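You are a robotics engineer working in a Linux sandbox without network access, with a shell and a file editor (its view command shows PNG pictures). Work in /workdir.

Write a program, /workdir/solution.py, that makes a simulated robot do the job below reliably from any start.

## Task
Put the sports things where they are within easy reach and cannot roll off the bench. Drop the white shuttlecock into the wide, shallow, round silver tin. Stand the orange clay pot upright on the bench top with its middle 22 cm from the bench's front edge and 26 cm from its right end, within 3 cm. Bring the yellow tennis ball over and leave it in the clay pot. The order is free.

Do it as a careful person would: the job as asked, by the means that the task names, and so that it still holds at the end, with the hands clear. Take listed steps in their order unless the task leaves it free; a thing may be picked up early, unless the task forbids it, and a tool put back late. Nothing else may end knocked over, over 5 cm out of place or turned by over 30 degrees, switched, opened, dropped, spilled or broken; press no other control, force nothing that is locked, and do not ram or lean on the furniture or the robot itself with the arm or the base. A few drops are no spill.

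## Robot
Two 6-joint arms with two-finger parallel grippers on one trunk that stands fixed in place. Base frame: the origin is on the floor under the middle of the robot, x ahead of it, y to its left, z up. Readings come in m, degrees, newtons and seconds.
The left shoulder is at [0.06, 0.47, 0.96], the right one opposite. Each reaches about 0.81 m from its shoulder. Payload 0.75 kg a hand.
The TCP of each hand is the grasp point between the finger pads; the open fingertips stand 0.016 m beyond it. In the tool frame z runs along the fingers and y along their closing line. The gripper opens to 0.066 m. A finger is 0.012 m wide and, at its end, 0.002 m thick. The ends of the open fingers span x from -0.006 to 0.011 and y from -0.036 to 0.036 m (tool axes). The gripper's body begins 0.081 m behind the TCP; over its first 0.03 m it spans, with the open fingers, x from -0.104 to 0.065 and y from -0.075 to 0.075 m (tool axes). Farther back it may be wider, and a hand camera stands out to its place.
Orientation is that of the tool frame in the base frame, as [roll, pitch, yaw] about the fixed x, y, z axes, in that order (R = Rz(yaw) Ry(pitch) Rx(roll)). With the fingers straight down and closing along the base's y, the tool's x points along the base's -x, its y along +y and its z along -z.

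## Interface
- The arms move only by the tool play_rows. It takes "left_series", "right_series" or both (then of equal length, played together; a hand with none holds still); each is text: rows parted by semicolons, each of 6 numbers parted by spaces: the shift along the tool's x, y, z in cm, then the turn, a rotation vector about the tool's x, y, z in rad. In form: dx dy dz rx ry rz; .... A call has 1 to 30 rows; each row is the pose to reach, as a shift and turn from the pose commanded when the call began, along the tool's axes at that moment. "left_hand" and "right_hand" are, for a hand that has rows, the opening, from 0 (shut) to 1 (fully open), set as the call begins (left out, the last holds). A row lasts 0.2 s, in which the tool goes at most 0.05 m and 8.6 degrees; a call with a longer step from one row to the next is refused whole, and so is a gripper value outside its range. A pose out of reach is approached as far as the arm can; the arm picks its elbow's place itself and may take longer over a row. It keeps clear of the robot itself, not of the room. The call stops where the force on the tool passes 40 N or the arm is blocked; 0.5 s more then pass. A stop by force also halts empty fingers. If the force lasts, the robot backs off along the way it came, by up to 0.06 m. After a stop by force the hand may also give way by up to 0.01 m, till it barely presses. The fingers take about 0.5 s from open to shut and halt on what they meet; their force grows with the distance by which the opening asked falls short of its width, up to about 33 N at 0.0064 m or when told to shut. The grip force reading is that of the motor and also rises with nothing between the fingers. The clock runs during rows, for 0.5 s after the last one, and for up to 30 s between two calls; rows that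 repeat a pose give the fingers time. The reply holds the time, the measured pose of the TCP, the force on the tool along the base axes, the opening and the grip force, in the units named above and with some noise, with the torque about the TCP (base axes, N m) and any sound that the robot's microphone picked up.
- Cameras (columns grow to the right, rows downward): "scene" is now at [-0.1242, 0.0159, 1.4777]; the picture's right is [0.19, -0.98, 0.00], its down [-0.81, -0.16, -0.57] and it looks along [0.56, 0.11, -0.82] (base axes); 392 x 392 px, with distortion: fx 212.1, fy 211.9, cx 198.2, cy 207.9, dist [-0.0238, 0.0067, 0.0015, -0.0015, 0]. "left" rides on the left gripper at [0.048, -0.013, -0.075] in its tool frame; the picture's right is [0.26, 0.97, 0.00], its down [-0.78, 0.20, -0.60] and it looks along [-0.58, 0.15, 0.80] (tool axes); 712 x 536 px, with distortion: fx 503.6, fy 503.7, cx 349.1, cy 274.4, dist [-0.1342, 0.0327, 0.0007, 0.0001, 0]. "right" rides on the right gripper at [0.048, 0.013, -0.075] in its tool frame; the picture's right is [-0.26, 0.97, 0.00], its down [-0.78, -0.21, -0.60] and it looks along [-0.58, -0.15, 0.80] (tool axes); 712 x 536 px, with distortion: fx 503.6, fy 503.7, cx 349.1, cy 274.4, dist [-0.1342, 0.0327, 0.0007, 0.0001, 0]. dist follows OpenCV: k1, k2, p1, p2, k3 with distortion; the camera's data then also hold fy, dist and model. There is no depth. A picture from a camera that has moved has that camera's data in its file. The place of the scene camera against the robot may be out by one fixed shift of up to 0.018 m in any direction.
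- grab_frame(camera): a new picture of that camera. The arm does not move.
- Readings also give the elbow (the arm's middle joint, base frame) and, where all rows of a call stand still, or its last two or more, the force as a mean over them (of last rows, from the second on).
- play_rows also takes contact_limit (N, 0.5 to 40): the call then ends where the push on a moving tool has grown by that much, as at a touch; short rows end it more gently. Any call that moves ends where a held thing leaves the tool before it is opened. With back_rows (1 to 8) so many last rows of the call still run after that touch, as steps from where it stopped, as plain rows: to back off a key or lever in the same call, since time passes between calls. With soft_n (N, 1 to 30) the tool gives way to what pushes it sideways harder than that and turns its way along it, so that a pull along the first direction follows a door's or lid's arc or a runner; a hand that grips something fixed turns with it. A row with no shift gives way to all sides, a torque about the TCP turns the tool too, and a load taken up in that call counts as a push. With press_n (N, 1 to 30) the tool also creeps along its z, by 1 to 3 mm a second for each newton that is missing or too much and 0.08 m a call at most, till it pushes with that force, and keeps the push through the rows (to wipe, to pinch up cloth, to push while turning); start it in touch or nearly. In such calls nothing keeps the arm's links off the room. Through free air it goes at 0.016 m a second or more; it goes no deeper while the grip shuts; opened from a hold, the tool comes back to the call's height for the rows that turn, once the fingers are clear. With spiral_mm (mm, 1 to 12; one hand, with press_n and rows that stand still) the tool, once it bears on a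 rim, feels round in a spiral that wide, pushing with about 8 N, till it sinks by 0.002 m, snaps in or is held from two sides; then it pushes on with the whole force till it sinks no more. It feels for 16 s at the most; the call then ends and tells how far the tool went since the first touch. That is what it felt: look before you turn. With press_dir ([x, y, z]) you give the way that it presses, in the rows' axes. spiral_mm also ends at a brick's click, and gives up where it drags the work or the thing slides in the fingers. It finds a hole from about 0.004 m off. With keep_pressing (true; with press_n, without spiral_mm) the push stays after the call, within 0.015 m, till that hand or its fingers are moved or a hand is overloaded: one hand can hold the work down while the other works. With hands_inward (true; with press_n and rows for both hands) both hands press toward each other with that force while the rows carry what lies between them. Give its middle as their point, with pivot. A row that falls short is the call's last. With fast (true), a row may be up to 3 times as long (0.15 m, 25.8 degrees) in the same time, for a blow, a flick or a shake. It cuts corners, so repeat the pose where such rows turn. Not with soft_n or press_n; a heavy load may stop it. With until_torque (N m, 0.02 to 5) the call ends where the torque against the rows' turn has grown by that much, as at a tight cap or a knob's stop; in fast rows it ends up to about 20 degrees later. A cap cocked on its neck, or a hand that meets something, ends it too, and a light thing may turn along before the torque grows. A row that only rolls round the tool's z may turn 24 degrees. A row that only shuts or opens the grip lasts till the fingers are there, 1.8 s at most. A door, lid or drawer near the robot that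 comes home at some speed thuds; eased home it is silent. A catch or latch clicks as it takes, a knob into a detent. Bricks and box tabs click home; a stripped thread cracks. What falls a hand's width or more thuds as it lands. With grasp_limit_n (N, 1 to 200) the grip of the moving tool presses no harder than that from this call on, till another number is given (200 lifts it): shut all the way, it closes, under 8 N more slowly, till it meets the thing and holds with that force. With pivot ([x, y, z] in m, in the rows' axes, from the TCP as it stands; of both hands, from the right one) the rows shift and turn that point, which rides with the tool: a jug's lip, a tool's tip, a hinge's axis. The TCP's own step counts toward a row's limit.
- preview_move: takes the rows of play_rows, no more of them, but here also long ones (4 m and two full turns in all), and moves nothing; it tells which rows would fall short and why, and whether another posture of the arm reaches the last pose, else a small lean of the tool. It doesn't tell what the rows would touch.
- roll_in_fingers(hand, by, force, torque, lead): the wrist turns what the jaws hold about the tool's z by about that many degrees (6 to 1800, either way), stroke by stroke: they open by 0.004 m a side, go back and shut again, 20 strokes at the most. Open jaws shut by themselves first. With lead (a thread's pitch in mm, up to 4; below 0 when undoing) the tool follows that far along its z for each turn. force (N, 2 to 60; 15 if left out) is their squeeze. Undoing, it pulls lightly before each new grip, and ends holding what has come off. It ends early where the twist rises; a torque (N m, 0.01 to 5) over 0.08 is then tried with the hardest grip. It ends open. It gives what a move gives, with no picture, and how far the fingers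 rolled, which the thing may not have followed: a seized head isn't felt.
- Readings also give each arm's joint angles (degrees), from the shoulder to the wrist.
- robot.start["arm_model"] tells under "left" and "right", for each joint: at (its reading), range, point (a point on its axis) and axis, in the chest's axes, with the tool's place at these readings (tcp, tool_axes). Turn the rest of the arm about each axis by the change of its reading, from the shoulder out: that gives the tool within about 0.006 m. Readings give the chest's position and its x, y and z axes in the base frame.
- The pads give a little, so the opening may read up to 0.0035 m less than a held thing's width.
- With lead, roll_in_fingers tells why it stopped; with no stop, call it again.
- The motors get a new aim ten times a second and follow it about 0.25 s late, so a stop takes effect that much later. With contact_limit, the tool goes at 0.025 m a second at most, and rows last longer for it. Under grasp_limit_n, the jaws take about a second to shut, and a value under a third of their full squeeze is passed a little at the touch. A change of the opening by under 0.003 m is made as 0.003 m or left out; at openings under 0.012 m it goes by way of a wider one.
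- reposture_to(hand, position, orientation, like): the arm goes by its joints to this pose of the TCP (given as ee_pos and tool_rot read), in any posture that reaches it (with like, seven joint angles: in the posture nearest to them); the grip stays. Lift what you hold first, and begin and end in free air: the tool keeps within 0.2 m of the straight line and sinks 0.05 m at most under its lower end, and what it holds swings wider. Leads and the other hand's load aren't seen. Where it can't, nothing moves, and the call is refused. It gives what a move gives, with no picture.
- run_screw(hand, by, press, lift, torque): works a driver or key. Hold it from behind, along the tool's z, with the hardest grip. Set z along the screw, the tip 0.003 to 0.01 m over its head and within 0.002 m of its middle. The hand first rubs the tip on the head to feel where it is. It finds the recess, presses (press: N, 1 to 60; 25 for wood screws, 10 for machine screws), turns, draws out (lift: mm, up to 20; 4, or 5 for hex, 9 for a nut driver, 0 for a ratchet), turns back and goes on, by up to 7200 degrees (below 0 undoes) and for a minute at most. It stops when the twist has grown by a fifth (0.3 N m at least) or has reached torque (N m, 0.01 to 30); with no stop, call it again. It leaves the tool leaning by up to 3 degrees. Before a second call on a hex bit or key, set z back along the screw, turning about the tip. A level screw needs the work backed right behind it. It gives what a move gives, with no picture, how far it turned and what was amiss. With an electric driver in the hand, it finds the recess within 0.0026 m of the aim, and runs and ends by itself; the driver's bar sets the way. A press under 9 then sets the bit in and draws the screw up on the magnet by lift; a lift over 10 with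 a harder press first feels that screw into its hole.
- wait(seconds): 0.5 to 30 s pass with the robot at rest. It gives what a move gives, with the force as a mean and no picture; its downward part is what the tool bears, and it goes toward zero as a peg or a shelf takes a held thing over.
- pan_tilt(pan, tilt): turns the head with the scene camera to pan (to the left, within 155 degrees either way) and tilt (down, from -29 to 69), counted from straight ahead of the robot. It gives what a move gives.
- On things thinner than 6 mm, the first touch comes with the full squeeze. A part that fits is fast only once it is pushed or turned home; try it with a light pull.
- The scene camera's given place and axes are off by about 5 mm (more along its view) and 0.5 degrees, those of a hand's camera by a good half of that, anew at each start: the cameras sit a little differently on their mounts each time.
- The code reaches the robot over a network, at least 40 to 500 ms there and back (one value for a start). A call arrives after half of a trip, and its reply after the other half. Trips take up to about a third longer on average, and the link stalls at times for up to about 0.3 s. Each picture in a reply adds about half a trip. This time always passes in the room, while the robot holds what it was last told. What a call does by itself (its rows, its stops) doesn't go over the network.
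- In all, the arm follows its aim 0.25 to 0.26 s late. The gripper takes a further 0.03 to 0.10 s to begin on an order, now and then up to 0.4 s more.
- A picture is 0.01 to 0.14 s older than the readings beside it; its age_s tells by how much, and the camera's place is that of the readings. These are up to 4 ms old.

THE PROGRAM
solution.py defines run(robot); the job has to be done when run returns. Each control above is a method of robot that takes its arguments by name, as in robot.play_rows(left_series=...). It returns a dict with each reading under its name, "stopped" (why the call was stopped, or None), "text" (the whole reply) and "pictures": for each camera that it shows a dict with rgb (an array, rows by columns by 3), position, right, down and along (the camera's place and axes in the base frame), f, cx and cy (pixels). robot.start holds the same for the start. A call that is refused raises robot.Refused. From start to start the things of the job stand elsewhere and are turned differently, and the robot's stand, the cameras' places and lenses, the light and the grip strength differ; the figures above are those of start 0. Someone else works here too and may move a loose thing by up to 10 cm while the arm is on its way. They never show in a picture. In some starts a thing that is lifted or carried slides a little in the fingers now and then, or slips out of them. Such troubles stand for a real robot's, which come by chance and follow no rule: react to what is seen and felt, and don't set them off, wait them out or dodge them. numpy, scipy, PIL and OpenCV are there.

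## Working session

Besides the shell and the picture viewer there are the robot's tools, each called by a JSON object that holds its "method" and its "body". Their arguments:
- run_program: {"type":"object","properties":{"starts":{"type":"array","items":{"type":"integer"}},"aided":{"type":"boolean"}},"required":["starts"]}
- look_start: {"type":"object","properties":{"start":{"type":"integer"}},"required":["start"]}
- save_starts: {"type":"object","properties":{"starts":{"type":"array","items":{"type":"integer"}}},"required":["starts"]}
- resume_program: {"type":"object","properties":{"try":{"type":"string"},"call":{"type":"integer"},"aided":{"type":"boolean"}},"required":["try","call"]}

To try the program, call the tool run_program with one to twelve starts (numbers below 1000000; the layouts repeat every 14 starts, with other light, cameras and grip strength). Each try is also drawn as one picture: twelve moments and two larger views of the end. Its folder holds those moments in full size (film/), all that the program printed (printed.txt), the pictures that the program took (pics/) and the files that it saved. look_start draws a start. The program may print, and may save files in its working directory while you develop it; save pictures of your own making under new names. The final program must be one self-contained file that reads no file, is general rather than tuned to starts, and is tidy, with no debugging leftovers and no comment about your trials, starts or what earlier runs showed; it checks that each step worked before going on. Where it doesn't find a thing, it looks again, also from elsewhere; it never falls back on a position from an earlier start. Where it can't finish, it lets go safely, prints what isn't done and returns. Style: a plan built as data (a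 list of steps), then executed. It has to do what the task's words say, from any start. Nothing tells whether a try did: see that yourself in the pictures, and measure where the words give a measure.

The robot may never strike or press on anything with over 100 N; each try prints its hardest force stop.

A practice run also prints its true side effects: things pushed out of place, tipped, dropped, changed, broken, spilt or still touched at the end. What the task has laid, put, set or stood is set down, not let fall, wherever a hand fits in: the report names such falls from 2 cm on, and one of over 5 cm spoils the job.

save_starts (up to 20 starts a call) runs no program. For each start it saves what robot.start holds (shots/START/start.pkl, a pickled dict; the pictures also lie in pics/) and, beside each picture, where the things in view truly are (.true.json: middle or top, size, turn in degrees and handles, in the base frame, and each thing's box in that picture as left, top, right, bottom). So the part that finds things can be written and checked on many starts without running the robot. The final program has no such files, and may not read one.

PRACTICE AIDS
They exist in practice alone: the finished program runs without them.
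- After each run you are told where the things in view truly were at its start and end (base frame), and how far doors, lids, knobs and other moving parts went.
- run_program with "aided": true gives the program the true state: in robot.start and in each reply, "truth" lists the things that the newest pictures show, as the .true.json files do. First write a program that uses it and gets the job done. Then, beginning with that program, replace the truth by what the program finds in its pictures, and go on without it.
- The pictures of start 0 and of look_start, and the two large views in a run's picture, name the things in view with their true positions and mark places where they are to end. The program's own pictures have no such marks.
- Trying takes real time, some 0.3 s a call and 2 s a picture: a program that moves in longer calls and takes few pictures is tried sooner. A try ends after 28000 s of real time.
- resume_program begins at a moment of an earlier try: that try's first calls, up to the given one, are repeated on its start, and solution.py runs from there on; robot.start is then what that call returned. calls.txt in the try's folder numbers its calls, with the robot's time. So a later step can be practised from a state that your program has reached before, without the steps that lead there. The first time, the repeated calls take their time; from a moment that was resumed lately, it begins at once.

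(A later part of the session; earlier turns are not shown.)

```bash
cd /workdir && ls && cat build.sh && cat src/a_model.py src/b_vision.py
```

```text
build.sh
dev
m1.png
pics
runs
shots
solution.py
src
start0
#!/bin/bash
cd /workdir
if [ "$1" = final ]; then cat src/[a-y]_*.py > solution.py; else cat src/[a-z]_*.py > solution.py; fi
python3 -m py_compile solution.py && rm -rf __pycache__
"""Puts the shuttlecock into the tin, stands the clay pot on its mark and leaves the ball in it.

The head camera finds the bench's edges and the things on it. A hand camera then guides each grip
and each setting down. After every step the bench is looked over again, and whatever does not hold
is done anew. Lengths are in metres and angles in degrees.
"""
from dataclasses import dataclass
from itertools import product

import cv2
import numpy as np
from scipy.ndimage import gaussian_filter1d, map_coordinates
from scipy.optimize import least_squares
from scipy.spatial.transform import Rotation

UP = np.array([0.0, 0.0, 1.0])
BENCH_HEIGHT = 0.86
BENCH_DEPTH = 0.56
BENCH_SEARCHED = 1.0  # how far from the bench's right end things are looked for


class Setback(Exception):
    """An attempt has failed; the hands are made safe and the bench is looked over again."""


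def norm(vector):
    return np.linalg.norm(vector, axis=-1)


def unit(vector):
    return vector / np.maximum(norm(vector), 1e-9)[..., None]


def ramp(value, zero, one):
    return np.clip((value - zero) / (one - zero), 0, 1)


def turn(degrees):
    """The rotation matrix of a rotation vector."""
    return Rotation.from_rotvec(degrees, degrees=True).as_matrix()


def on_bench(xy, height=0.0):
    return np.array([xy[0], xy[1], BENCH_HEIGHT + height])


# ---------------------------------------------------------------------------------- the things

class Thing:
    """A round thing, given by its colour and its (height, radius) pairs from foot to top."""

    CELL = 0.001

    def __init__(self, name, colour, profile, floor=None, squeeze=None, held_widths=None):
        self.name, self.colour, self.profile = name, colour, np.array(profile)
        self.floor, self.squeeze, self.held_widths = floor, squeeze, held_widths
        self.height, self.radius = self.profile.max(axis=0)
        corners = np.vstack([self.profile, self.profile[::-1] * [1, -1]])
        grid = np.dstack(np.mgrid[-0.1:0.25:self.CELL, 0:0.15:self.CELL])
        distance = np.full(grid.shape[:2], np.inf)
        for a, side in zip(corners, np.roll(corners, -1, axis=0) - corners):
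            share = np.clip((grid - a) @ side / max(side @ side, 1e-12), 0, 1)
            distance = np.minimum(distance, norm(grid - a - share[..., None] * side))
        inside = grid[..., 1] < np.interp(grid[..., 0], *self.profile.T, left=-1, right=-1)
        self.distance = np.where(inside, -distance, distance)


@dataclass
class Body:
    """A thing at a place: the middle of its foot, and its axis."""

    thing: Thing
    foot: np.ndarray
    axis: np.ndarray

    def at(self, height):
        return self.foot + height * self.axis

    @property
    def middle(self):
        return self.at(self.thing.height / 2)

    @property
    def upright(self):
        return self.axis[2] > 0.8

    @property
    def bottom(self):
        return self.rings()[..., 2].min()

    def moved(self, shift, rotation=np.eye(3), pivot=0.0):
        return Body(self.thing, rotation @ (self.foot - pivot) + pivot + shift, rotation @ self.axis)

    def rings(self):
        across = unit(np.cross(self.axis, np.eye(3)[np.argmin(abs(self.axis))]))
        angles = np.linspace(0, 2 * np.pi, 48, endpoint=False)[:, None]
        circle = np.cos(angles) * across + np.sin(angles) * np.cross(self.axis, across)
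        return np.array([self.at(height) + radius * circle for height, radius in self.thing.profile])

    def distance(self, points):
        """How far the points lie outside the body (below zero: inside)."""
        along = (points - self.foot) @ self.axis
        out = norm(points - self.foot - along[..., None] * self.axis)
        cells = [(along + 0.1) / Thing.CELL, out / Thing.CELL]
        return map_coordinates(self.thing.distance, cells, order=1, mode="nearest")

    def miss(self, eye, rays):
        """By how much each ray passes the body by; zero on its outline."""
        depths = (rays @ (self.middle - eye))[:, None] + np.arange(-0.075, 0.075, 0.0015)
        return self.distance(eye + rays[:, None] * depths[..., None]).min(axis=1)


BALL = Thing("tennis ball", "yellow",
             [(0.033 * (1 - np.cos(a)), 0.033 * np.sin(a)) for a in np.linspace(0, np.pi, 25)],
             squeeze=25, held_widths=(0.048, 0.0648))
SHUTTLECOCK = Thing("shuttlecock", "white", [(0, 0.0325), (0.06, 0.013), (0.075, 0.013), (0.084, 0.008)],
                    squeeze=15, held_widths=(0.014, 0.045))
POT = Thing("clay pot", "clay", [(0, 0.035), (0.079, 0.046), (0.0795, 0.052), (0.095, 0.052)],
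            floor=0.007, squeeze=200, held_widths=(0.0012, 0.02))
TIN = Thing("tin", "steel", [(0, 0.066), (0.06, 0.069)], floor=0.005)
TIN_MOUTH = Thing("tin's mouth", "steel", [(0.058, 0.069), (0.06, 0.069)])
JUG = Thing("jug", "clear", [(0, 0.04), (0.13, 0.046)])


def standing(thing, xy):
    return Body(thing, on_bench(xy), UP)


def lying(thing, xy, heading):
    """The thing on its side with its middle over xy and its top end toward the heading."""
    slope = min(np.arctan2(radius - thing.profile[0, 1], height) * -1 for height, radius in thing.profile[1:])
    body = Body(thing, np.zeros(3), turn([0, 0, heading]) @ [np.cos(slope), 0, -np.sin(slope)])
    return body.moved(on_bench(xy) - [*body.middle[:2], body.bottom])


# -------------------------------------------------------------------------------------- seeing

class View:
    """One picture, undistorted, with its colours reckoned against those of the bench's wood."""

    def __init__(self, picture, wood=None):
        rgb = picture["rgb"].astype(np.float32)
        self.eye = np.array(picture["position"], float)
        self.axes = np.array([picture["right"], picture["down"], picture["along"]], float)
        self.centre = np.array([picture["cx"], picture["cy"]], float)
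        self.focal = 0.93 * picture["f"]
        lens, pinhole = np.eye(3), np.eye(3)
        lens[0, 0], lens[1, 1] = picture["f"], picture.get("fy", picture["f"])
        pinhole[0, 0] = pinhole[1, 1] = self.focal
        lens[:2, 2] = pinhole[:2, 2] = self.centre
        maps = cv2.initUndistortRectifyMap(lens, np.array(picture.get("dist", [0] * 5), float), None,
                                           pinhole, rgb.shape[1::-1], cv2.CV_32FC1)
        self.seen = cv2.remap(np.ones(rgb.shape[:2], np.float32), *maps, cv2.INTER_LINEAR)
        image = cv2.remap(rgb, *maps, cv2.INTER_LINEAR, borderMode=cv2.BORDER_REPLICATE)
        r, g, b = np.moveaxis(np.log(cv2.GaussianBlur(image, (0, 0), self.focal / 500) + 4), 2, 0)
        tones = np.dstack([r - g, g - b, g])
        woody = (abs(r - 2 * g + b + 0.13) < 0.15) & (abs(r - b - 0.87) < 0.3) & (g > 4)
        if woody.mean() > 0.08:
            wood = np.median(tones[woody], axis=0)
        self.wood = np.array([0.37, 0.5, 4.9], np.float32) if wood is None else wood
        red, amber, light = np.moveaxis(tones - self.wood, 2, 0)
        pale, hue = -red - amber, red - amber
        grey = ramp(pale, 0.25, 0.5) * ramp(hue, -0.2, -0.05)
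        self.light = light
        self.colours = {
            "wood": ramp(abs(hue), 0.24, 0.14) * ramp(abs(pale), 0.45, 0.25) * ramp(light, -1.2, -0.9),
            "yellow": ramp(hue, -0.05, -0.25) * ramp(red, -0.1, -0.22),
            "clay": ramp(hue, 0.12, 0.26) * ramp(hue, 0.72, 0.6) * ramp(pale, 0.2, 0.0),
            "white": grey * ramp(light, 0.15, 0.4),
            "steel": ramp(pale, 0.35, 0.6) * ramp(hue, -0.2, -0.05) * (1 - 0.5 * ramp(light, 0.1, 0.3)),
            "clear": grey * ramp(light, -0.35, -0.1) * ramp(light, 0.55, 0.35),
        }
        # Each of these drops at the outline of a thing of that colour.
        self.contrasts = {"yellow": -red + 0.3 * np.clip(-hue, 0, 0.5), "clay": np.minimum(red - 0.3 * amber, 0.27),
                          "white": np.minimum(pale, 0.55), "steel": np.minimum(pale, 0.7), "clear": pale}

    def project(self, points):
        local = (points - self.eye) @ self.axes.T
        return self.centre + self.focal * local[..., :2] / np.maximum(local[..., 2:], 0.01)

    def rays(self, pixels):
        return unit(np.c_[(pixels - self.centre) / self.focal, np.ones(len(pixels))] @ self.axes)

    @staticmethod
    def sample(image, pixels):
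        return map_coordinates(image, [pixels[..., 1], pixels[..., 0]], order=1)

    def hide(self, points, margin=8):
        """Leaves out the part of the picture that a convex solid covers."""
        hull = cv2.convexHull(self.project(points.reshape(-1, 3)).astype(np.int32))
        cv2.fillConvexPoly(self.seen, hull, 0)
        cv2.polylines(self.seen, [hull], True, 0, 2 * margin)

    def outline(self, body):
        """Pixels along the body's outline, with their outward normals."""
        rings = self.project(body.rings())
        low = rings.min(axis=(0, 1))
        scale = 300 / (rings.max(axis=(0, 1)) - low).max()
        canvas = np.zeros((310, 310), np.uint8)
        for pair in zip(rings, rings[1:]):
            cv2.fillConvexPoly(canvas, cv2.convexHull(((np.vstack(pair) - low) * scale + 5.5).astype(np.int32)), 1)
        contour = max(cv2.findContours(canvas, cv2.RETR_EXTERNAL, cv2.CHAIN_APPROX_NONE)[0], key=len)[:, 0]
        tangents = unit(np.roll(contour, -6, axis=0) - np.roll(contour, 6, axis=0))[::6]
        return (contour[::6] - 5) / scale + low, tangents[:, ::-1] * [-1, 1]

    def edges(self, body, reach):
        """The rays through the edges within reach of the body's outline, and the share of it in view."""
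        pixels, normals = self.outline(body)
        half = max(reach * self.focal / norm(body.middle - self.eye), 2.0)
        offsets = np.arange(-half - 3, half + 3.1, 0.5)
        lines = pixels[:, None] + offsets[:, None] * normals[:, None]
        clear = self.sample(self.seen, lines) > 0.99
        drops = -2 * gaussian_filter1d(self.sample(self.contrasts[body.thing.colour], lines), 2.0, order=1)
        drops *= cv2.erode(clear.astype(np.uint8), np.ones((1, 11))) * (abs(offsets) <= half)
        best = np.argmax(drops * (1 - 0.5 * (offsets / half) ** 2), axis=1)
        rows = np.arange(len(lines))
        in_view = clear[:, len(offsets) // 2]
        found = in_view & (drops[rows, best] > 0.018)
        return self.rays(lines[rows, best][found]), in_view.mean(), in_view.sum()

    def covered(self, colour, points):
        """The share of the points at which the picture shows this colour."""
        return self.sample(self.colours[colour], self.project(points)).mean()


def search(view, thing, centre, size, allowed=None):
    """Where the picture best shows the thing standing, in a square about centre, and how well (0 to 1)."""
    cell = 0.004
    grid = np.dstack(np.mgrid[-size:size:cell, -size:size:cell]) + centre[:2]
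    spread = norm(np.dstack(np.mgrid[-24:25, -24:25]) * cell)
    low, high = thing.profile[[0, -1], 0]
    heights = low + (high - low) * np.array([0.15, 0.5, 0.85] if thing is BALL else [0.0, 0.5, 0.95])
    score = np.zeros(grid.shape[:2])
    for height in heights:
        radius = np.interp(height, *thing.profile.T)
        pixels = view.project(np.dstack([grid, np.full(grid.shape[:2], BENCH_HEIGHT + height)]))
        seen = view.sample(view.seen, pixels)
        colour = view.sample(view.colours[thing.colour], pixels) * seen
        for weight, patch in ((1.0, spread < radius), (-0.7, abs(spread - radius - 0.012) < 0.007)):
            kernel = patch / patch.sum()
            shown = np.maximum(cv2.filter2D(seen, -1, kernel), 0.6)
            score += weight * cv2.filter2D(colour, -1, kernel) / shown / len(heights)
    if allowed is not None:
        score[~allowed(grid)] = 0
    best = np.unravel_index(np.argmax(score), score.shape)
    return standing(thing, grid[best]), score[best]


@dataclass
class Match:
    """A body fitted to a picture, the lean that it seems to have, and how much of its outline was found."""

    body: Body
    lean: np.ndarray
    support: float
    in_view: float

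    @property
    def good(self):
        return self.support > 0.55 and self.in_view > 0.25


def fit(view, body, pivot, rise, lean, reach=0.012, slide=0.05):
    """Fits the body's outline to the picture's edges.

    It may slide and rise by about so much, and lean about the pivot; one on its side may also turn.
    """
    freedom = np.array([slide, slide, rise, lean, lean, 0 if body.upright else 40])

    def posed(state):
        change = state * freedom
        placed = body.moved(change[:3], turn([0, 0, change[5]]), body.middle)
        return placed, np.array([*change[3:5], 0])

    def shown(state):
        placed, leaning = posed(state)
        return placed.moved(0, turn(leaning), pivot)

    state = np.zeros(6)
    noise = max(0.0004, 0.7 * norm(body.middle - view.eye) / view.focal)
    for span in (reach, reach, reach / 2, reach / 4):
        rays, in_view, count = view.edges(shown(state), span)
        if len(rays) < 12:
            return Match(body, np.zeros(3), 0.0, in_view)

        def errors(trial):
            misses = shown(trial).miss(view.eye, rays) / max(noise, span / 5)
            return np.r_[np.sign(misses) * np.sqrt(np.log1p(misses ** 2)) * 0.6, trial]

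        def slopes(trial):
            here = errors(trial)
            return np.transpose([(errors(trial + 0.004 * way) - here) / 0.004 for way in np.eye(6)])

        state = least_squares(errors, state, slopes, max_nfev=8, ftol=1e-3).x
    close = abs(shown(state).miss(view.eye, rays)) < max(0.0013, 1.5 * noise)
    return Match(*posed(state), close.sum() / max(count, 1), in_view)


def fit_at_rest(view, guess, pivot, rise, lean, reach=0.012):
    """Fits a thing that rests on the bench near the guess; one that can topple is tried on its side too."""
    match = fit(view, guess, pivot, rise, lean, reach)
    if match.support < 0.8 and guess.thing in (SHUTTLECOCK, POT):
        others = [lying(guess.thing, guess.middle, heading) for heading in range(0, 360, 45)]
        others += [] if guess.upright else [standing(guess.thing, guess.middle)]
        best = max((fit(view, other, pivot, rise, lean, 0.02) for other in others), key=lambda m: m.support)
        if best.good and best.support > match.support + 0.1:
            return best
    return match


@dataclass
class Bench:
    """The front right corner of the bench top, and the ways to its back and to its left."""

    corner: np.ndarray
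    axes: np.ndarray

    def point(self, from_front, from_right):
        return self.corner + np.array([from_front, from_right]) @ self.axes

    def holds(self, xy, margin=0.0):
        back, left = np.moveaxis((xy - self.corner) @ self.axes.T, -1, 0)
        return (back > margin) & (back < BENCH_DEPTH - margin) & (left > margin) & (left < BENCH_SEARCHED)


def straight_line(along, across):
    """Slope and offset of the line across(along) that most points lie on, or None if there are too few."""
    picks = np.linspace(0, len(along) - 1, 12).astype(int)
    if len(along) < 40:
        return None
    lines = [np.polyfit(along[[i, j]], across[[i, j]], 1) for i in picks for j in picks if i < j]
    near = max((abs(np.polyval(line, along) - across) < 0.004 for line in lines), key=np.sum)
    return np.polyfit(along[near], across[near], 1) if near.sum() >= 40 else None


def find_bench(view):
    """Finds the front edge and the right end of the bench top, or returns None."""
    xs, ys = np.arange(0.0, 0.8, 0.002), np.arange(-0.8, 0.8, 0.002)
    points = np.dstack(np.broadcast_arrays(xs[:, None], ys, BENCH_HEIGHT))
    wood = (view.sample(view.colours["wood"] * view.seen, view.project(points)) > 0.5).astype(np.uint8)
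    count, labels, stats, _ = cv2.connectedComponentsWithStats(cv2.morphologyEx(wood, cv2.MORPH_OPEN, np.ones((11, 11))))
    if count < 2:
        return None
    top = labels == 1 + np.argmax(stats[1:, cv2.CC_STAT_AREA])
    columns = np.flatnonzero(top.any(axis=0))[:400]
    rows = np.flatnonzero(top.any(axis=1))[:240]
    front = straight_line(ys[columns], xs[top.argmax(axis=0)[columns]])
    end = straight_line(xs[rows], ys[top.argmax(axis=1)[rows]])
    if front is None or end is None or abs(front[0] + end[0]) > 0.1:
        return None
    corner = np.linalg.solve([[1, -front[0]], [-end[0], 1]], [front[1], end[1]])
    bench = Bench(corner, unit(np.array([[1, end[0]], [front[0], 1]])))
    if view.sample(view.seen, view.project(on_bench(bench.point(0.1, -0.04))[None]))[0] < 0.99:
        return None
    # The wood's front face shows as a darker band before the top, which begins where it gets lighter.
    depths = np.arange(0.0, 0.04, 0.001)
    strip = np.array([[on_bench(bench.point(back, left)) for back in depths] for left in np.arange(0.03, 0.5, 0.005)])
    light = np.median(np.exp(view.sample(view.light, view.project(strip))), axis=0)
    band = depths[8 + np.argmax(gaussian_filter1d(light, 1.5, order=1)[8:30])]
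    return Bench(bench.point(band, 0), bench.axes)


def finger_offset(view, position, rotation):
    """How far along the closing line the open fingertips show from where they should, or None."""
    spread = np.arange(0.024, 0.044, 0.0001)
    tips = []
    for side in (-1, 1):
        lines = np.dstack(np.broadcast_arrays(np.array([-0.001, 0.001, 0.003])[:, None], side * spread, 0.016))
        light = np.exp(view.sample(view.light, view.project(position + lines @ rotation.T))).mean(axis=0)
        edge = np.argmin(gaussian_filter1d(light, 3, order=1))
        if not 15 <= edge < len(spread) - 15 or light[edge + 12] > 0.6 * light[edge - 12]:
            return None
        tips.append(side * spread[edge])
    return np.mean(tips) if abs(tips[1] - tips[0] - 0.068) < 0.006 else None
```

```bash
cd /workdir && cat src/c_hand.py
```

```text
# -------------------------------------------------------------------------------------- moving

SHOULDERS = {"left": np.array([0.06, 0.47, 0.96]), "right": np.array([0.06, -0.47, 0.96])}
PARKED = {"left": np.array([0.22, 0.55, 1.15]), "right": np.array([0.22, -0.40, 1.15])}
UPPER_ARM, FOREARM, WRIST_TO_TCP = 0.306, 0.3, 0.2
CAMERA = np.array([0.048, 0.0, -0.075])
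FULL_OPENING = 0.066
FREE, CARRYING, CREEPING = 0.035, 0.018, 0.006  # the longest step of a row


@dataclass
class Pose:
    position: np.ndarray
    rotation: np.ndarray

    @property
    def pointing(self):
        return self.rotation[:, 2]

    @property
    def forward(self):
        return np.cross(self.rotation[:, 1], UP)

    def shifted(self, shift):
        return Pose(self.position + shift, self.rotation)

    def toward(self, other, share):
        twist = Rotation.from_matrix(other.rotation @ self.rotation.T).as_rotvec(degrees=True)
        return Pose(self.position + share * (other.position - self.position), turn(share * twist) @ self.rotation)

    def points(self, local):
        return self.position + local @ self.rotation.T

    def carry(self, held):
        """A body given in the tool's axes, in those of the base."""
        return held.moved(self.position, self.rotation)

    def take(self, body):
        """A body given in the base's axes, in those of the tool."""
        return body.moved(-self.position).moved(0, self.rotation.T)


def aimed(yaw, tilt):
    """The tool's rotation with a level closing line and the fingers leaning by tilt toward yaw."""
    return turn([0, 0, yaw]) @ turn([0, 180 - tilt, 0])


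def finger(side, width, length=0.065):
    """Points on one wedge-shaped finger, in the tool's axes."""
    return np.array([[across * (0.007 + 0.33 * back), side * (width / 2 + 0.001 + outer * (0.002 + 0.33 * back)),
                      0.016 - back] for back in np.linspace(0, length, 4) for across in (-1, 1) for outer in (0, 1)])


GRIPPER_BODY = np.array(
    [*product((-0.03, 0.03), np.linspace(-0.08, 0.08, 5), (-0.065, -0.1)),
     *product((0.065,), (-0.03, 0.0, 0.03), (-0.065, -0.11)),
     *product((-0.07, -0.11), (-0.03, 0.03), (-0.081, -0.15)),
     *product((-0.045, 0.045), (-0.045, 0.045), (-0.15, -0.2, -0.24))])


def hand_points(width):
    return np.vstack([finger(-1, width), finger(1, width), GRIPPER_BODY])


def clearance(points, obstacles):
    """The least distance of the points from the obstacles, each taken as an upright cylinder."""
    least = np.inf
    for body in obstacles:
        radius = body.thing.radius + (0 if body.upright else 0.02)
        gaps = np.c_[norm(points[:, :2] - body.middle[:2]) - radius, points[:, 2] - BENCH_HEIGHT - body.thing.height]
        least = min(least, (norm(np.maximum(gaps, 0)) + np.minimum(gaps.max(axis=1), 0)).min())
    return least


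def crowding(room):
    """The cost of passing at that distance from something."""
    return np.inf if room < 0.002 else 6 * ramp(room, 0.035, 0.0) ** 2


class Hand:
    """One arm with its gripper and camera."""

    def __init__(self, robot, side, readings):
        self.robot, self.side, self.readings = robot, side, readings
        self.held = None  # the body between the fingers, in the tool's axes
        self.lean = np.zeros(3)  # by how much upright things seem to lean to this hand's camera
        self.offsets = []  # where the fingertips have shown, against where they should
        self.wood = None

    @property
    def pose(self):
        rotation = Rotation.from_euler("xyz", self.readings[f"{self.side}_tool_rot"], degrees=True)
        return Pose(np.array(self.readings[f"{self.side}_ee_pos"], float), rotation.as_matrix())

    @property
    def width(self):
        return self.readings[f"{self.side}_gripper_width"]

    def heading(self, point):
        x, y = point[:2] - SHOULDERS[self.side][:2]
        return np.degrees(np.arctan2(y, x))

    def strain(self, pose):
        """The cost of a pose: none well within reach, infinite beyond it."""
        wrist = pose.position - WRIST_TO_TCP * pose.pointing - SHOULDERS[self.side]
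        span = norm(wrist)
        if not 0.16 < span < UPPER_ARM + FOREARM - 0.008:
            return np.inf
        rise = np.arcsin(wrist[2] / span) - np.arccos((span ** 2 + FOREARM ** 2 - UPPER_ARM ** 2) / (2 * span * FOREARM))
        forearm = np.r_[np.cos(rise) * unit(wrist[:2]), np.sin(rise)]
        if forearm @ pose.pointing < np.cos(np.radians(123)):
            return np.inf
        return 3 * ramp(span, 0.57, 0.6) ** 2

    def play(self, rows, **options):
        series = ";".join(" ".join(f"{value:.4f}" for value in row) for row in rows)
        try:
            reply = self.robot.play_rows(**{f"{self.side}_series": series}, **options)
        except self.robot.Refused as refusal:
            raise Setback(f"a move was refused: {refusal}") from refusal
        self.readings.update(reply)
        if self.held and not self.grips(self.held.thing):
            thing, self.held = self.held.thing, None
            raise Setback(f"the {thing.name} slipped out of the fingers")
        if reply["stopped"]:
            raise Setback(f"the {self.side} hand was stopped: {reply['stopped']}")

    def step(self, goal, pace):
        """One straight, eased move from where the hand is read to be."""
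        here = self.pose
        shift = here.rotation.T @ (goal.position - here.position)
        twist = Rotation.from_matrix(here.rotation.T @ goal.rotation).as_rotvec()
        count = int(np.ceil(1.3 * max(norm(shift) / pace, norm(twist) / min(0.12, 5 * pace), 0.1)))
        if count > 29:
            self.step(here.toward(goal, 0.5), pace)
            return self.step(goal, pace)
        times = np.arange(1, count + 1) / count
        shares = np.r_[times - 0.3 * np.sin(2 * np.pi * times) / (2 * np.pi), 1]
        self.play(shares[:, None] * np.r_[100 * shift, twist])

    def move(self, goal, pace, within=0.004, tries=4):
        """Moves to the pose, and makes up for what the soft joints fall short."""
        for _ in range(tries):
            self.step(goal, pace)
            if norm(self.pose.position - goal.position) < within:
                return
        if norm(self.pose.position - goal.position) > max(0.02, 2 * within):
            raise Setback(f"the {self.side} hand did not get where it was sent")

    def set_fingers(self, width, squeeze=200):
        self.play(np.zeros((6, 6)), grasp_limit_n=squeeze, **{f"{self.side}_hand": min(width / FULL_OPENING, 1.0)})

    def grips(self, thing):
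        return thing.held_widths[0] < self.width < thing.held_widths[1]

    def cost(self, poses, obstacles, width, held=None):
        """How awkward it is to pass through these poses."""
        strain = max(self.strain(pose) for pose in poses)
        if strain == np.inf:
            return strain
        local = hand_points(width)
        if held:
            local = np.vstack([local, held.rings()[:, ::4].reshape(-1, 3)])
        points = np.vstack([pose.points(local) for pose in poses])
        return strain + crowding(clearance(points, obstacles))

    def travel(self, goal, obstacles, within=0.005):
        """Goes to the pose by the shortest way that keeps clear: straight, round or over what is there."""
        here = self.pose
        aside = unit(np.cross(goal.position - here.position, UP))
        top = max(here.position[2], goal.position[2])
        routes = [[]]
        routes += [[here.toward(goal, share).shifted(swing * aside)]
                   for share in (0.2, 0.5, 0.8) for swing in (-0.14, -0.09, -0.045, 0.045, 0.09, 0.14)]
        routes += [[end.shifted((top + lift - end.position[2]) * UP - back * end.forward) for end in (here, goal)]
                   for lift in (0.0, 0.04, 0.08, 0.13) for back in (0.0, 0.05)]

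        def price(route):
            corners = [here, *route, goal]
            poses = [a.toward(b, share) for a, b in zip(corners, corners[1:]) for share in np.arange(1, 9) / 8]
            steps = np.diff([corner.position for corner in corners], axis=0)
            length = norm(steps * [1, 1, 3 if self.held else 1]).sum()
            return 10 * length + min(self.cost(poses, obstacles, self.width, self.held), 100 - 50 * route_top(route))

        def route_top(route):
            return max([top, *(corner.position[2] for corner in route)]) - top

        for corner in [*min(routes, key=price), goal]:
            if self.held:
                while (left := norm(corner.position - self.pose.position)) > 0.09:
                    self.step(self.pose.toward(corner, 0.06 / left), CARRYING)
            self.move(corner, CARRYING if self.held else FREE, within if corner is goal else 0.012)

    def look(self):
        """A picture from the hand's camera, set right by the fingertips and by the lean seen last."""
        view = View(self.robot.grab_frame(camera=self.side)["pictures"][self.side], self.wood)
        self.wood, pose = view.wood, self.pose
        if not self.held and self.width > FULL_OPENING - 0.001:
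            offset = finger_offset(view, pose.position, pose.rotation)
            self.offsets += [] if offset is None else [offset]
        if self.offsets:
            view.eye -= np.median(self.offsets) * pose.rotation[:, 1]
        for side in (-1, 1):
            view.hide(pose.points(finger(side, self.width, 0.055)), margin=10)
        view.eye = pose.position + turn(-self.lean) @ (view.eye - pose.position)
        view.axes = view.axes @ turn(self.lean)
        return view

    def track(self, view, guess, reach=0.008):
        """Fits a resting thing near the guess in this hand's view; returns its body, or None."""
        match = fit_at_rest(view, guess, self.pose.position, 0.006, 2.5, reach)
        if not match.good:
            return None
        self.lean += match.lean
        return match.body

    def find(self, view, guess):
        """Like track, for a thing that may have been moved."""
        found, score = search(view, guess.thing, guess.middle, 0.16)
        if score > 0.3:
            first = guess.moved(found.middle - guess.middle * [1, 1, 0] - found.middle[2] * UP)
            if body := self.track(view, first, 0.014):
                return body
        return self.track(view, guess, 0.02)

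    def check_hold(self, view):
        """Sees how the held thing now sits in the fingers, and leaves it out of the view."""
        pose = self.pose
        body = pose.carry(self.held)
        match = fit(view, body, pose.position, 0.006, 8, reach=0.012, slide=0.006)
        if match.support > 0.55 and match.in_view > 0.1:
            body = match.body.moved(0, turn(match.lean), pose.position)
            self.held = pose.take(body)
        view.hide(body.rings())
```

```bash
cd /workdir && cat src/d_job.py src/z_debug.py
```

```text
# ------------------------------------------------------------------------------------- the job

@dataclass(frozen=True)
class Step:
    """Put a thing into a vessel, or stand it at a mark: so far from the bench's front edge and right end."""

    thing: Thing
    into: Thing = None
    mark: tuple = None

    def __str__(self):
        return f"{self.thing.name} " + (f"into the {self.into.name}" if self.into else "onto its mark")


PLAN = [
    Step(SHUTTLECOCK, into=TIN),
    Step(POT, mark=(0.22, 0.26)),
    Step(BALL, into=POT),
]
MARK_TOLERANCE = 0.013
ATTEMPTS = 6  # for each step
HEAD_POSES = [(0, 48), (-18, 54), (22, 42)]
TILTS = range(0, 51, 5)
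SWINGS = range(-75, 76, 15)
CARRY_GAP = 0.028  # between a carried thing and what it passes over


def grip_pose(body, rotation, wall):
    """The pose that takes the ball round its middle, the pot by one wall, the shuttlecock by its cork."""
    if body.thing is BALL:
        point = body.middle
    elif body.thing is POT:
        point = body.at(0.088) + wall * 0.0495 * rotation[:, 1]
    else:
        point = body.at(0.07 if body.upright else 0.05)
    return Pose(point - 0.008 * rotation[:, 2], rotation)


def viewing_pose(body, rotation):
    """A pose over all loose things from which the camera sees the body just beyond the fingertips."""
    pose = Pose(body.middle, rotation)
    sight = rotation @ [-np.sin(np.radians(25)), 0, np.cos(np.radians(25))]
    height = BENCH_HEIGHT + max(0.145, body.thing.height + 0.09) - body.middle[2]
    eye = rotation @ CAMERA
    return pose.shifted(sight * (height + eye[2]) / sight[2] - eye)


def resting_pose(held, rotation, target):
    """The pose that leaves the held thing on the bench at a point, or as deep in a vessel as the hand fits."""
    body = held.moved(0, rotation)
    if not isinstance(target, Body):
        return Pose(target - [*body.at(0.01)[:2], body.bottom], rotation)
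    position = target.at(target.thing.floor + 0.004) - [*body.middle[:2], body.bottom]
    if target.thing is POT:
        position[2] = max(position[2], target.at(POT.height - 0.006)[2])
    return Pose(position, rotation)


def hovering_pose(held, rest, target):
    """The pose over the resting one in which the held thing clears the bench or the vessel's rim."""
    level = target.at(target.thing.height)[2] if isinstance(target, Body) else target[2]
    return rest.shifted((level + CARRY_GAP - rest.carry(held).bottom) * UP)


def place_of(target):
    return target.foot if isinstance(target, Body) else target


class Job:
    def __init__(self, robot):
        self.robot = robot
        self.readings = dict(robot.start)
        self.hands = [Hand(robot, side, self.readings) for side in SHOULDERS]
        self.bench = None
        self.sighted = {}  # the things as the head camera shows them
        self.bodies = {}  # the same as the hands find them, or should
        self.within = {}  # the vessel that a thing is in
        self.bias = np.zeros(3)  # from the head camera's places to those of the hands

    # -- looking the bench over

    def obstacles(self, *leaving_out):
        return [body for thing, body in self.bodies.items() if thing not in leaving_out]

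    def park(self):
        for hand in self.hands:
            if norm(hand.pose.position - PARKED[hand.side]) > 0.03:
                hand.travel(Pose(PARKED[hand.side], aimed(0, 0)), self.obstacles(), within=0.02)

    def sight(self, view, thing):
        """The thing as the head camera's view shows it, or None."""
        shape = TIN_MOUTH if thing is TIN else thing
        guess, score = search(view, shape, self.bench.point(0.28, 0.5), 0.6, self.bench.holds)
        match = fit_at_rest(view, guess, guess.foot, 0, 0)
        return Body(thing, match.body.foot, match.body.axis) if score > 0.3 and match.support > 0.65 else None

    def survey(self):
        """Parks the hands and finds the bench and the things, from further head poses if some are missing."""
        self.park()
        self.sighted, self.within = {}, {}
        for pan, tilt in HEAD_POSES:
            if norm(np.subtract(self.readings["head pan, tilt"], (pan, tilt))) > 1:
                self.readings.update(self.robot.pan_tilt(pan=pan, tilt=tilt))
            view = View(self.robot.grab_frame(camera="scene")["pictures"]["scene"])
            self.bench = self.bench or find_bench(view)
            if not self.bench:
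                continue
            for thing in (TIN, POT, JUG, SHUTTLECOCK, BALL):
                if thing not in self.sighted and (body := self.sight(view, thing)):
                    self.sighted[thing] = body
            for step in PLAN:
                if step.into in self.sighted and self.shows_inside(view, step.thing, self.sighted[step.into]):
                    self.within[step.thing] = step.into
                    self.sighted.pop(step.thing, None)
            if all(thing in self.sighted or thing in self.within for thing in (TIN, POT, SHUTTLECOCK, BALL)):
                break
        self.bodies = {thing: body.moved(self.bias) for thing, body in self.sighted.items()}

    @staticmethod
    def shows_inside(view, thing, vessel):
        grid = np.mgrid[-1:1:0.08, -1:1:0.08].reshape(2, -1).T
        mouth = grid[norm(grid) < 0.85] * vessel.thing.radius
        share = view.covered(thing.colour, vessel.at(vessel.thing.height) + np.c_[mouth, np.zeros(len(mouth))])
        return share > 0.1

    def holds(self, step):
        if step.into:
            return self.within.get(step.thing) is step.into
        body = self.sighted.get(step.thing)
        return bool(body) and body.upright and norm(body.foot[:2] - self.bench.point(*step.mark)) < MARK_TOLERANCE

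    # -- choosing how to do it

    def choose_rest(self, hand, held, target):
        """The cost and the pose of the best way to leave the held thing at the target."""
        vessel = target.thing if isinstance(target, Body) else None
        obstacles = self.obstacles(held.thing, vessel)
        best = (np.inf, None)
        for tilt, swing in product(TILTS, SWINGS):
            rotation = aimed(hand.heading(place_of(target)) + swing, tilt)
            axis = rotation @ held.axis
            if held.thing is BALL:
                cost = tilt / (2.5 if vessel else 15)
            else:
                slant = np.degrees(np.arccos(np.clip(axis[2], -1, 1)))
                cost = min(slant, abs(slant - 105)) / (5 if vessel else 2)
            cost += abs(swing) / 45
            if cost < best[0]:
                rest = resting_pose(held, rotation, target)
                cost += hand.cost([rest, hovering_pose(held, rest, target)], obstacles, FULL_OPENING)
                best = min(best, (cost, rest), key=lambda option: option[0])
        return best

    def choose_grip(self, body, target=None, hands=None):
        """The hand, rotation and wall with which to take the body and bring it to the target, or None."""
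        obstacles = self.obstacles(body.thing)
        best = (np.inf, None)
        for hand, tilt, wall in product(hands or self.hands, TILTS, (-1, 1) if body.thing is POT else (0,)):
            yaws = hand.heading(body.middle) + np.array(SWINGS)
            if not body.upright:
                yaws = np.degrees(np.arctan2(body.axis[1], body.axis[0])) + np.array([0, 180])
            options = []
            for yaw in yaws:
                grip = grip_pose(body, aimed(yaw, tilt), wall)
                poses = [viewing_pose(body, grip.rotation), grip.shifted(-0.045 * grip.pointing), grip,
                         grip.shifted(0.04 * UP)]
                swing = abs((yaw - hand.heading(body.middle) + 180) % 360 - 180)
                options.append((tilt / 15 + swing / 45 + hand.cost(poses, obstacles, FULL_OPENING), grip))
            cost, grip = min(options, key=lambda option: option[0])
            if cost < best[0] and target is not None:
                cost += self.choose_rest(hand, grip.take(body), target)[0]
            if cost < best[0]:
                best = (cost, (hand, grip.rotation, wall))
        return best[1]

    def free_spot(self, thing, near):
        """A place on the bench near the point that is clear of the other things and of the marks."""
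        taken = self.obstacles(thing)
        taken += [standing(step.thing, self.bench.point(*step.mark) + self.bias[:2])
                  for step in PLAN if step.mark and step.thing is not thing]
        spots = [on_bench(self.bench.point(back, left) + self.bias[:2])
                 for back in np.arange(0.09, 0.36, 0.02) for left in np.arange(0.1, 0.8, 0.02)]
        return min(spots, key=lambda spot: 20 * norm(spot - near)
                   + min(crowding(clearance(spot[None], taken) - thing.radius - 0.02), 100))

    # -- doing it

    def inspect(self, hand, thing, view):
        """Finds the thing in the hand's view and returns by how much it is away from where it was thought."""
        guess = self.bodies[thing]
        body = hand.find(view, Body(TIN_MOUTH if thing is TIN else thing, guess.foot, guess.axis))
        if not body:
            raise Setback(f"the {thing.name} does not show where it was")
        self.bodies[thing] = Body(thing, body.foot, body.axis)
        return norm((body.middle - guess.middle)[:2])

    def approach(self, thing, target):
        """Brings a hand to where it sees the thing well, following it if it has been moved."""
        hands = self.hands
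        for _ in range(4):
            choice = self.choose_grip(self.bodies[thing], target, hands)
            if not choice:
                raise Setback(f"no hand can take the {thing.name} where it is")
            hand, rotation, wall = choice
            hands, upright = [hand], self.bodies[thing].upright
            hand.travel(viewing_pose(self.bodies[thing], rotation), self.obstacles(), within=0.012)
            moved = self.inspect(hand, thing, hand.look())
            if moved < 0.025 and self.bodies[thing].upright == upright:
                return choice
        raise Setback(f"the {thing.name} does not stay in one place")

    def pick_up(self, thing, target):
        """Takes the thing with a hand that can bring it to the target, and returns that hand."""
        hand, rotation, wall = self.approach(thing, target)
        for back, within in [(0.045, 0.004), (0.022, 0.002), (0.018, 0.0015)][:3 if thing is BALL else 1]:
            grip = grip_pose(self.bodies[thing], rotation, wall)
            hand.move(grip.shifted(-back * grip.pointing), CARRYING if back > 0.03 else CREEPING, within)
            body = hand.track(hand.look(), self.bodies[thing])
            if not body or norm(body.middle - self.bodies[thing].middle) > 0.02:
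                raise Setback(f"the {thing.name} is not where the hand came to take it")
            self.bodies[thing] = body
        if thing in self.sighted and norm((offset := body.middle - self.sighted[thing].middle)[:2]) < 0.035:
            self.bias = offset * [1, 1, 0]
        hand.move(grip_pose(body, rotation, wall), CREEPING, 0.0025, tries=3)
        hand.set_fingers(0, thing.squeeze)
        if not hand.grips(thing):
            raise Setback(f"the fingers missed the {thing.name}")
        hand.held = hand.pose.take(self.bodies.pop(thing))
        hand.move(hand.pose.shifted(CARRY_GAP * UP), CREEPING, 0.006)
        hand.check_hold(hand.look())
        return hand

    def hover(self, hand, target, shift=np.zeros(3)):
        """Carries the held thing to over the target (or by a shift beside it, in the tool's level axes)."""
        rest = self.choose_rest(hand, hand.held, target)[1]
        if not rest:
            raise Setback(f"the {hand.held.thing.name} cannot be brought to its place")
        goal = hovering_pose(hand.held, rest, target)
        hand.travel(goal.shifted(shift @ [goal.forward, goal.rotation[:, 1], UP]), self.obstacles())
        view = hand.look()
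        hand.check_hold(view)
        return rest.rotation, view

    def put_down(self, hand, target):
        """Leaves the held thing at a point of the bench or in a vessel, and draws the hand back."""
        thing = hand.held.thing
        if isinstance(target, Body):
            beside = np.array([-0.045, 0, 0] if target.thing is TIN else [-0.015, 0.065, 0])
            for _ in range(3):
                rotation, view = self.hover(hand, self.bodies[target.thing], beside)
                if self.inspect(hand, target.thing, view) < 0.02:
                    break
            target = self.bodies[target.thing]
            hand.move(hovering_pose(hand.held, resting_pose(hand.held, rotation, target), target), CARRYING, 0.003)
        else:
            rotation, _ = self.hover(hand, target)
        rest = resting_pose(hand.held, rotation, target)
        hand.move(rest.shifted(0.014 * UP), CREEPING, 0.003)
        hand.check_hold(hand.look())
        hand.move(resting_pose(hand.held, rotation, target), CREEPING, 0.003, tries=2)
        self.let_go(hand)

    def let_go(self, hand):
        held, hand.held = hand.held, None
        hand.set_fingers(FULL_OPENING if held is None or held.thing is BALL else hand.width + 0.024)
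        pose = hand.pose
        hand.move(pose.shifted(-0.04 * unit(pose.pointing - UP)), CREEPING, 0.01)
        hand.move(pose.shifted(-0.1 * unit(pose.pointing - 0.3 * UP)), CARRYING, 0.02)
        hand.set_fingers(FULL_OPENING)

    def target_of(self, step):
        if step.into:
            return self.bodies[step.into]
        return on_bench(self.bench.point(*step.mark) + self.bias[:2])

    def attempt(self, step):
        for thing in filter(None, (step.thing, step.into)):
            if thing not in self.bodies:
                raise Setback(f"the {thing.name} is nowhere to be seen")
        hand = self.pick_up(step.thing, self.target_of(step))
        self.put_down(hand, self.target_of(step))

    def make_safe(self):
        """Sets down what a hand still holds, and draws the hands up from the bench."""
        for hand in self.hands:
            try:
                if hand.held:
                    self.put_down(hand, self.free_spot(hand.held.thing, hand.pose.carry(hand.held).foot))
            except Setback as setback:
                print(f"While setting down: {setback}")
            if hand.held or hand.width < FULL_OPENING - 0.002 or hand.pose.position[2] < BENCH_HEIGHT + 0.14:
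                self.let_go(hand)

    def execute(self, plan):
        """Does the steps that do not hold, until all do; returns those that were given up."""
        attempts = dict.fromkeys(plan, 0)
        while True:
            self.survey()
            undone = [step for step in plan if not self.holds(step)]
            step = next((step for step in undone if attempts[step] < ATTEMPTS), None)
            if not step:
                return undone
            attempts[step] += 1
            try:
                self.attempt(step)
            except Setback as setback:
                print(f"{step}: {setback}")
                self.make_safe()


def run(robot):
    undone = Job(robot).execute(PLAN)
    print("Not done: " + "; ".join(map(str, undone)) if undone else "All done.")


# ---- development wrapper
import pickle as _pk, time as _tm, traceback as _tb
np.set_printoptions(precision=1, suppress=True, linewidth=200)
_NAMES={'tennis ball':'tennis ball','shuttlecock':'shuttlecock','clay pot':'clay pot','tin':'chain bath tin',"tin's mouth":'chain bath tin','jug':'oil measuring jug'}
class _Spy:
    def __init__(s,r):
        s.r=r; s.start=r.start; s.Refused=r.Refused; s.last=dict(r.start); s.truth={}; s.log=[]; s.n=0; s.lines=[]; s.note(r.start); s.fits=[]
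    def note(s,rep):
        s.last.update(rep)
        for t in rep.get('truth') or []:
            if 'centre' in t and t['name'] in _NAMES.values():
                old=s.truth.get(t['name'])
                if old and (norm(np.subtract(old['centre'],t['centre']))>0.0025 or abs(old.get('tilt',0)-t.get('tilt',0))>2): s.say('      TRUTH',t['name'],t['centre'],'tilt',t.get('tilt'))
                s.truth[t['name']]=t
    def say(s,*a): s.lines.append(' '.join(map(str,a)))
    def __getattr__(s,name):
        def f(**k):
            rep=getattr(s.r,name)(**k); s.n+=name!='grab_frame'
            if name=='play_rows':
                h='left' if 'left_series' in k else 'right'; rows=k[h+'_series'].split(';')
                s.say('  #%d t%.0f %s n%d d'%(s.n,rep['t'],h[0],len(rows)),np.array(rows[-1].split(),float)[:3]*10,'p',np.array(rep[h+'_ee_pos'])*1000,'F',rep[h+'_ft_force'],'w',rep[h+'_gripper_width'],rep[h+'_gripper_force'],rep['stopped'] or '',*[f'{a}={b}' for a,b in rep.items() if 'sound' in a or 'heard' in a])
                if rep['stopped']: s.say(rep['text'][:400])
            s.note(rep)
            if name=='grab_frame':
                s.log.append(({a:b for a,b in s.last.items() if a not in('pictures','truth','text')},k['camera'],rep['pictures'][k['camera']],dict(s.truth)))
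                s.say('  PIC',len(s.log)-1,k['camera'])
            return rep
        return f
_run,_fit,_search=run,fit,search
def run(robot):
    global fit,search,print
    spy=_Spy(robot); t0=_tm.time()
    def fit(view,body,pivot,*a,**k):
        m=_fit(view,body,pivot,*a,**k); t=spy.truth.get(_NAMES[body.thing.name]); sh=m.body.moved(0,turn(m.lean),pivot)
        spy.fits.append((len(spy.log)-1,body.thing.name,view.outline(sh)[0],m.good))
        if m.body.upright or m.good:
            mid=sh.middle if 'slide' in k else m.body.middle
            spy.say('    fit',body.thing.name,'held' if 'slide' in k else '','' if m.body.upright else 'LYING','sup %.2f view %.2f'%(m.support,m.in_view),'at',mid*1000,'chg',(mid-body.middle)*1000,'lean',m.lean[:2],*(['err',(mid-t['centre'])*1000] if t else []))
        return m
    def search(view,thing,*a,**k):
        b,sc=_search(view,thing,*a,**k); spy.say('    search',thing.name,b.foot[:2]*1000,'%.2f'%sc); return b,sc
    import builtins
    def print(*a): spy.say('PRINT',*a); builtins.print(*a)
    for cls,names in ((Job,'survey attempt approach pick_up put_down let_go make_safe shows_inside'),):
        for n in names.split():
            def wrap(f,n=n):
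                def g(*a,**k):
                    if n!='shows_inside': spy.say('>',n,*[x for x in a[1:] if isinstance(x,Step)])
                    r=f(*a[(n=='shows_inside'):],**k)
                    if n=='shows_inside': spy.say('    inside',a[2].name,r)
                    return r
                return g
            setattr(cls,n,wrap(getattr(cls,n)))
    try: _run(spy)
    finally:
        open('trace.txt','w').write('\n'.join(spy.lines)+'\n')
        _pk.dump((spy.log,spy.fits),open('log.pkl','wb'))
```

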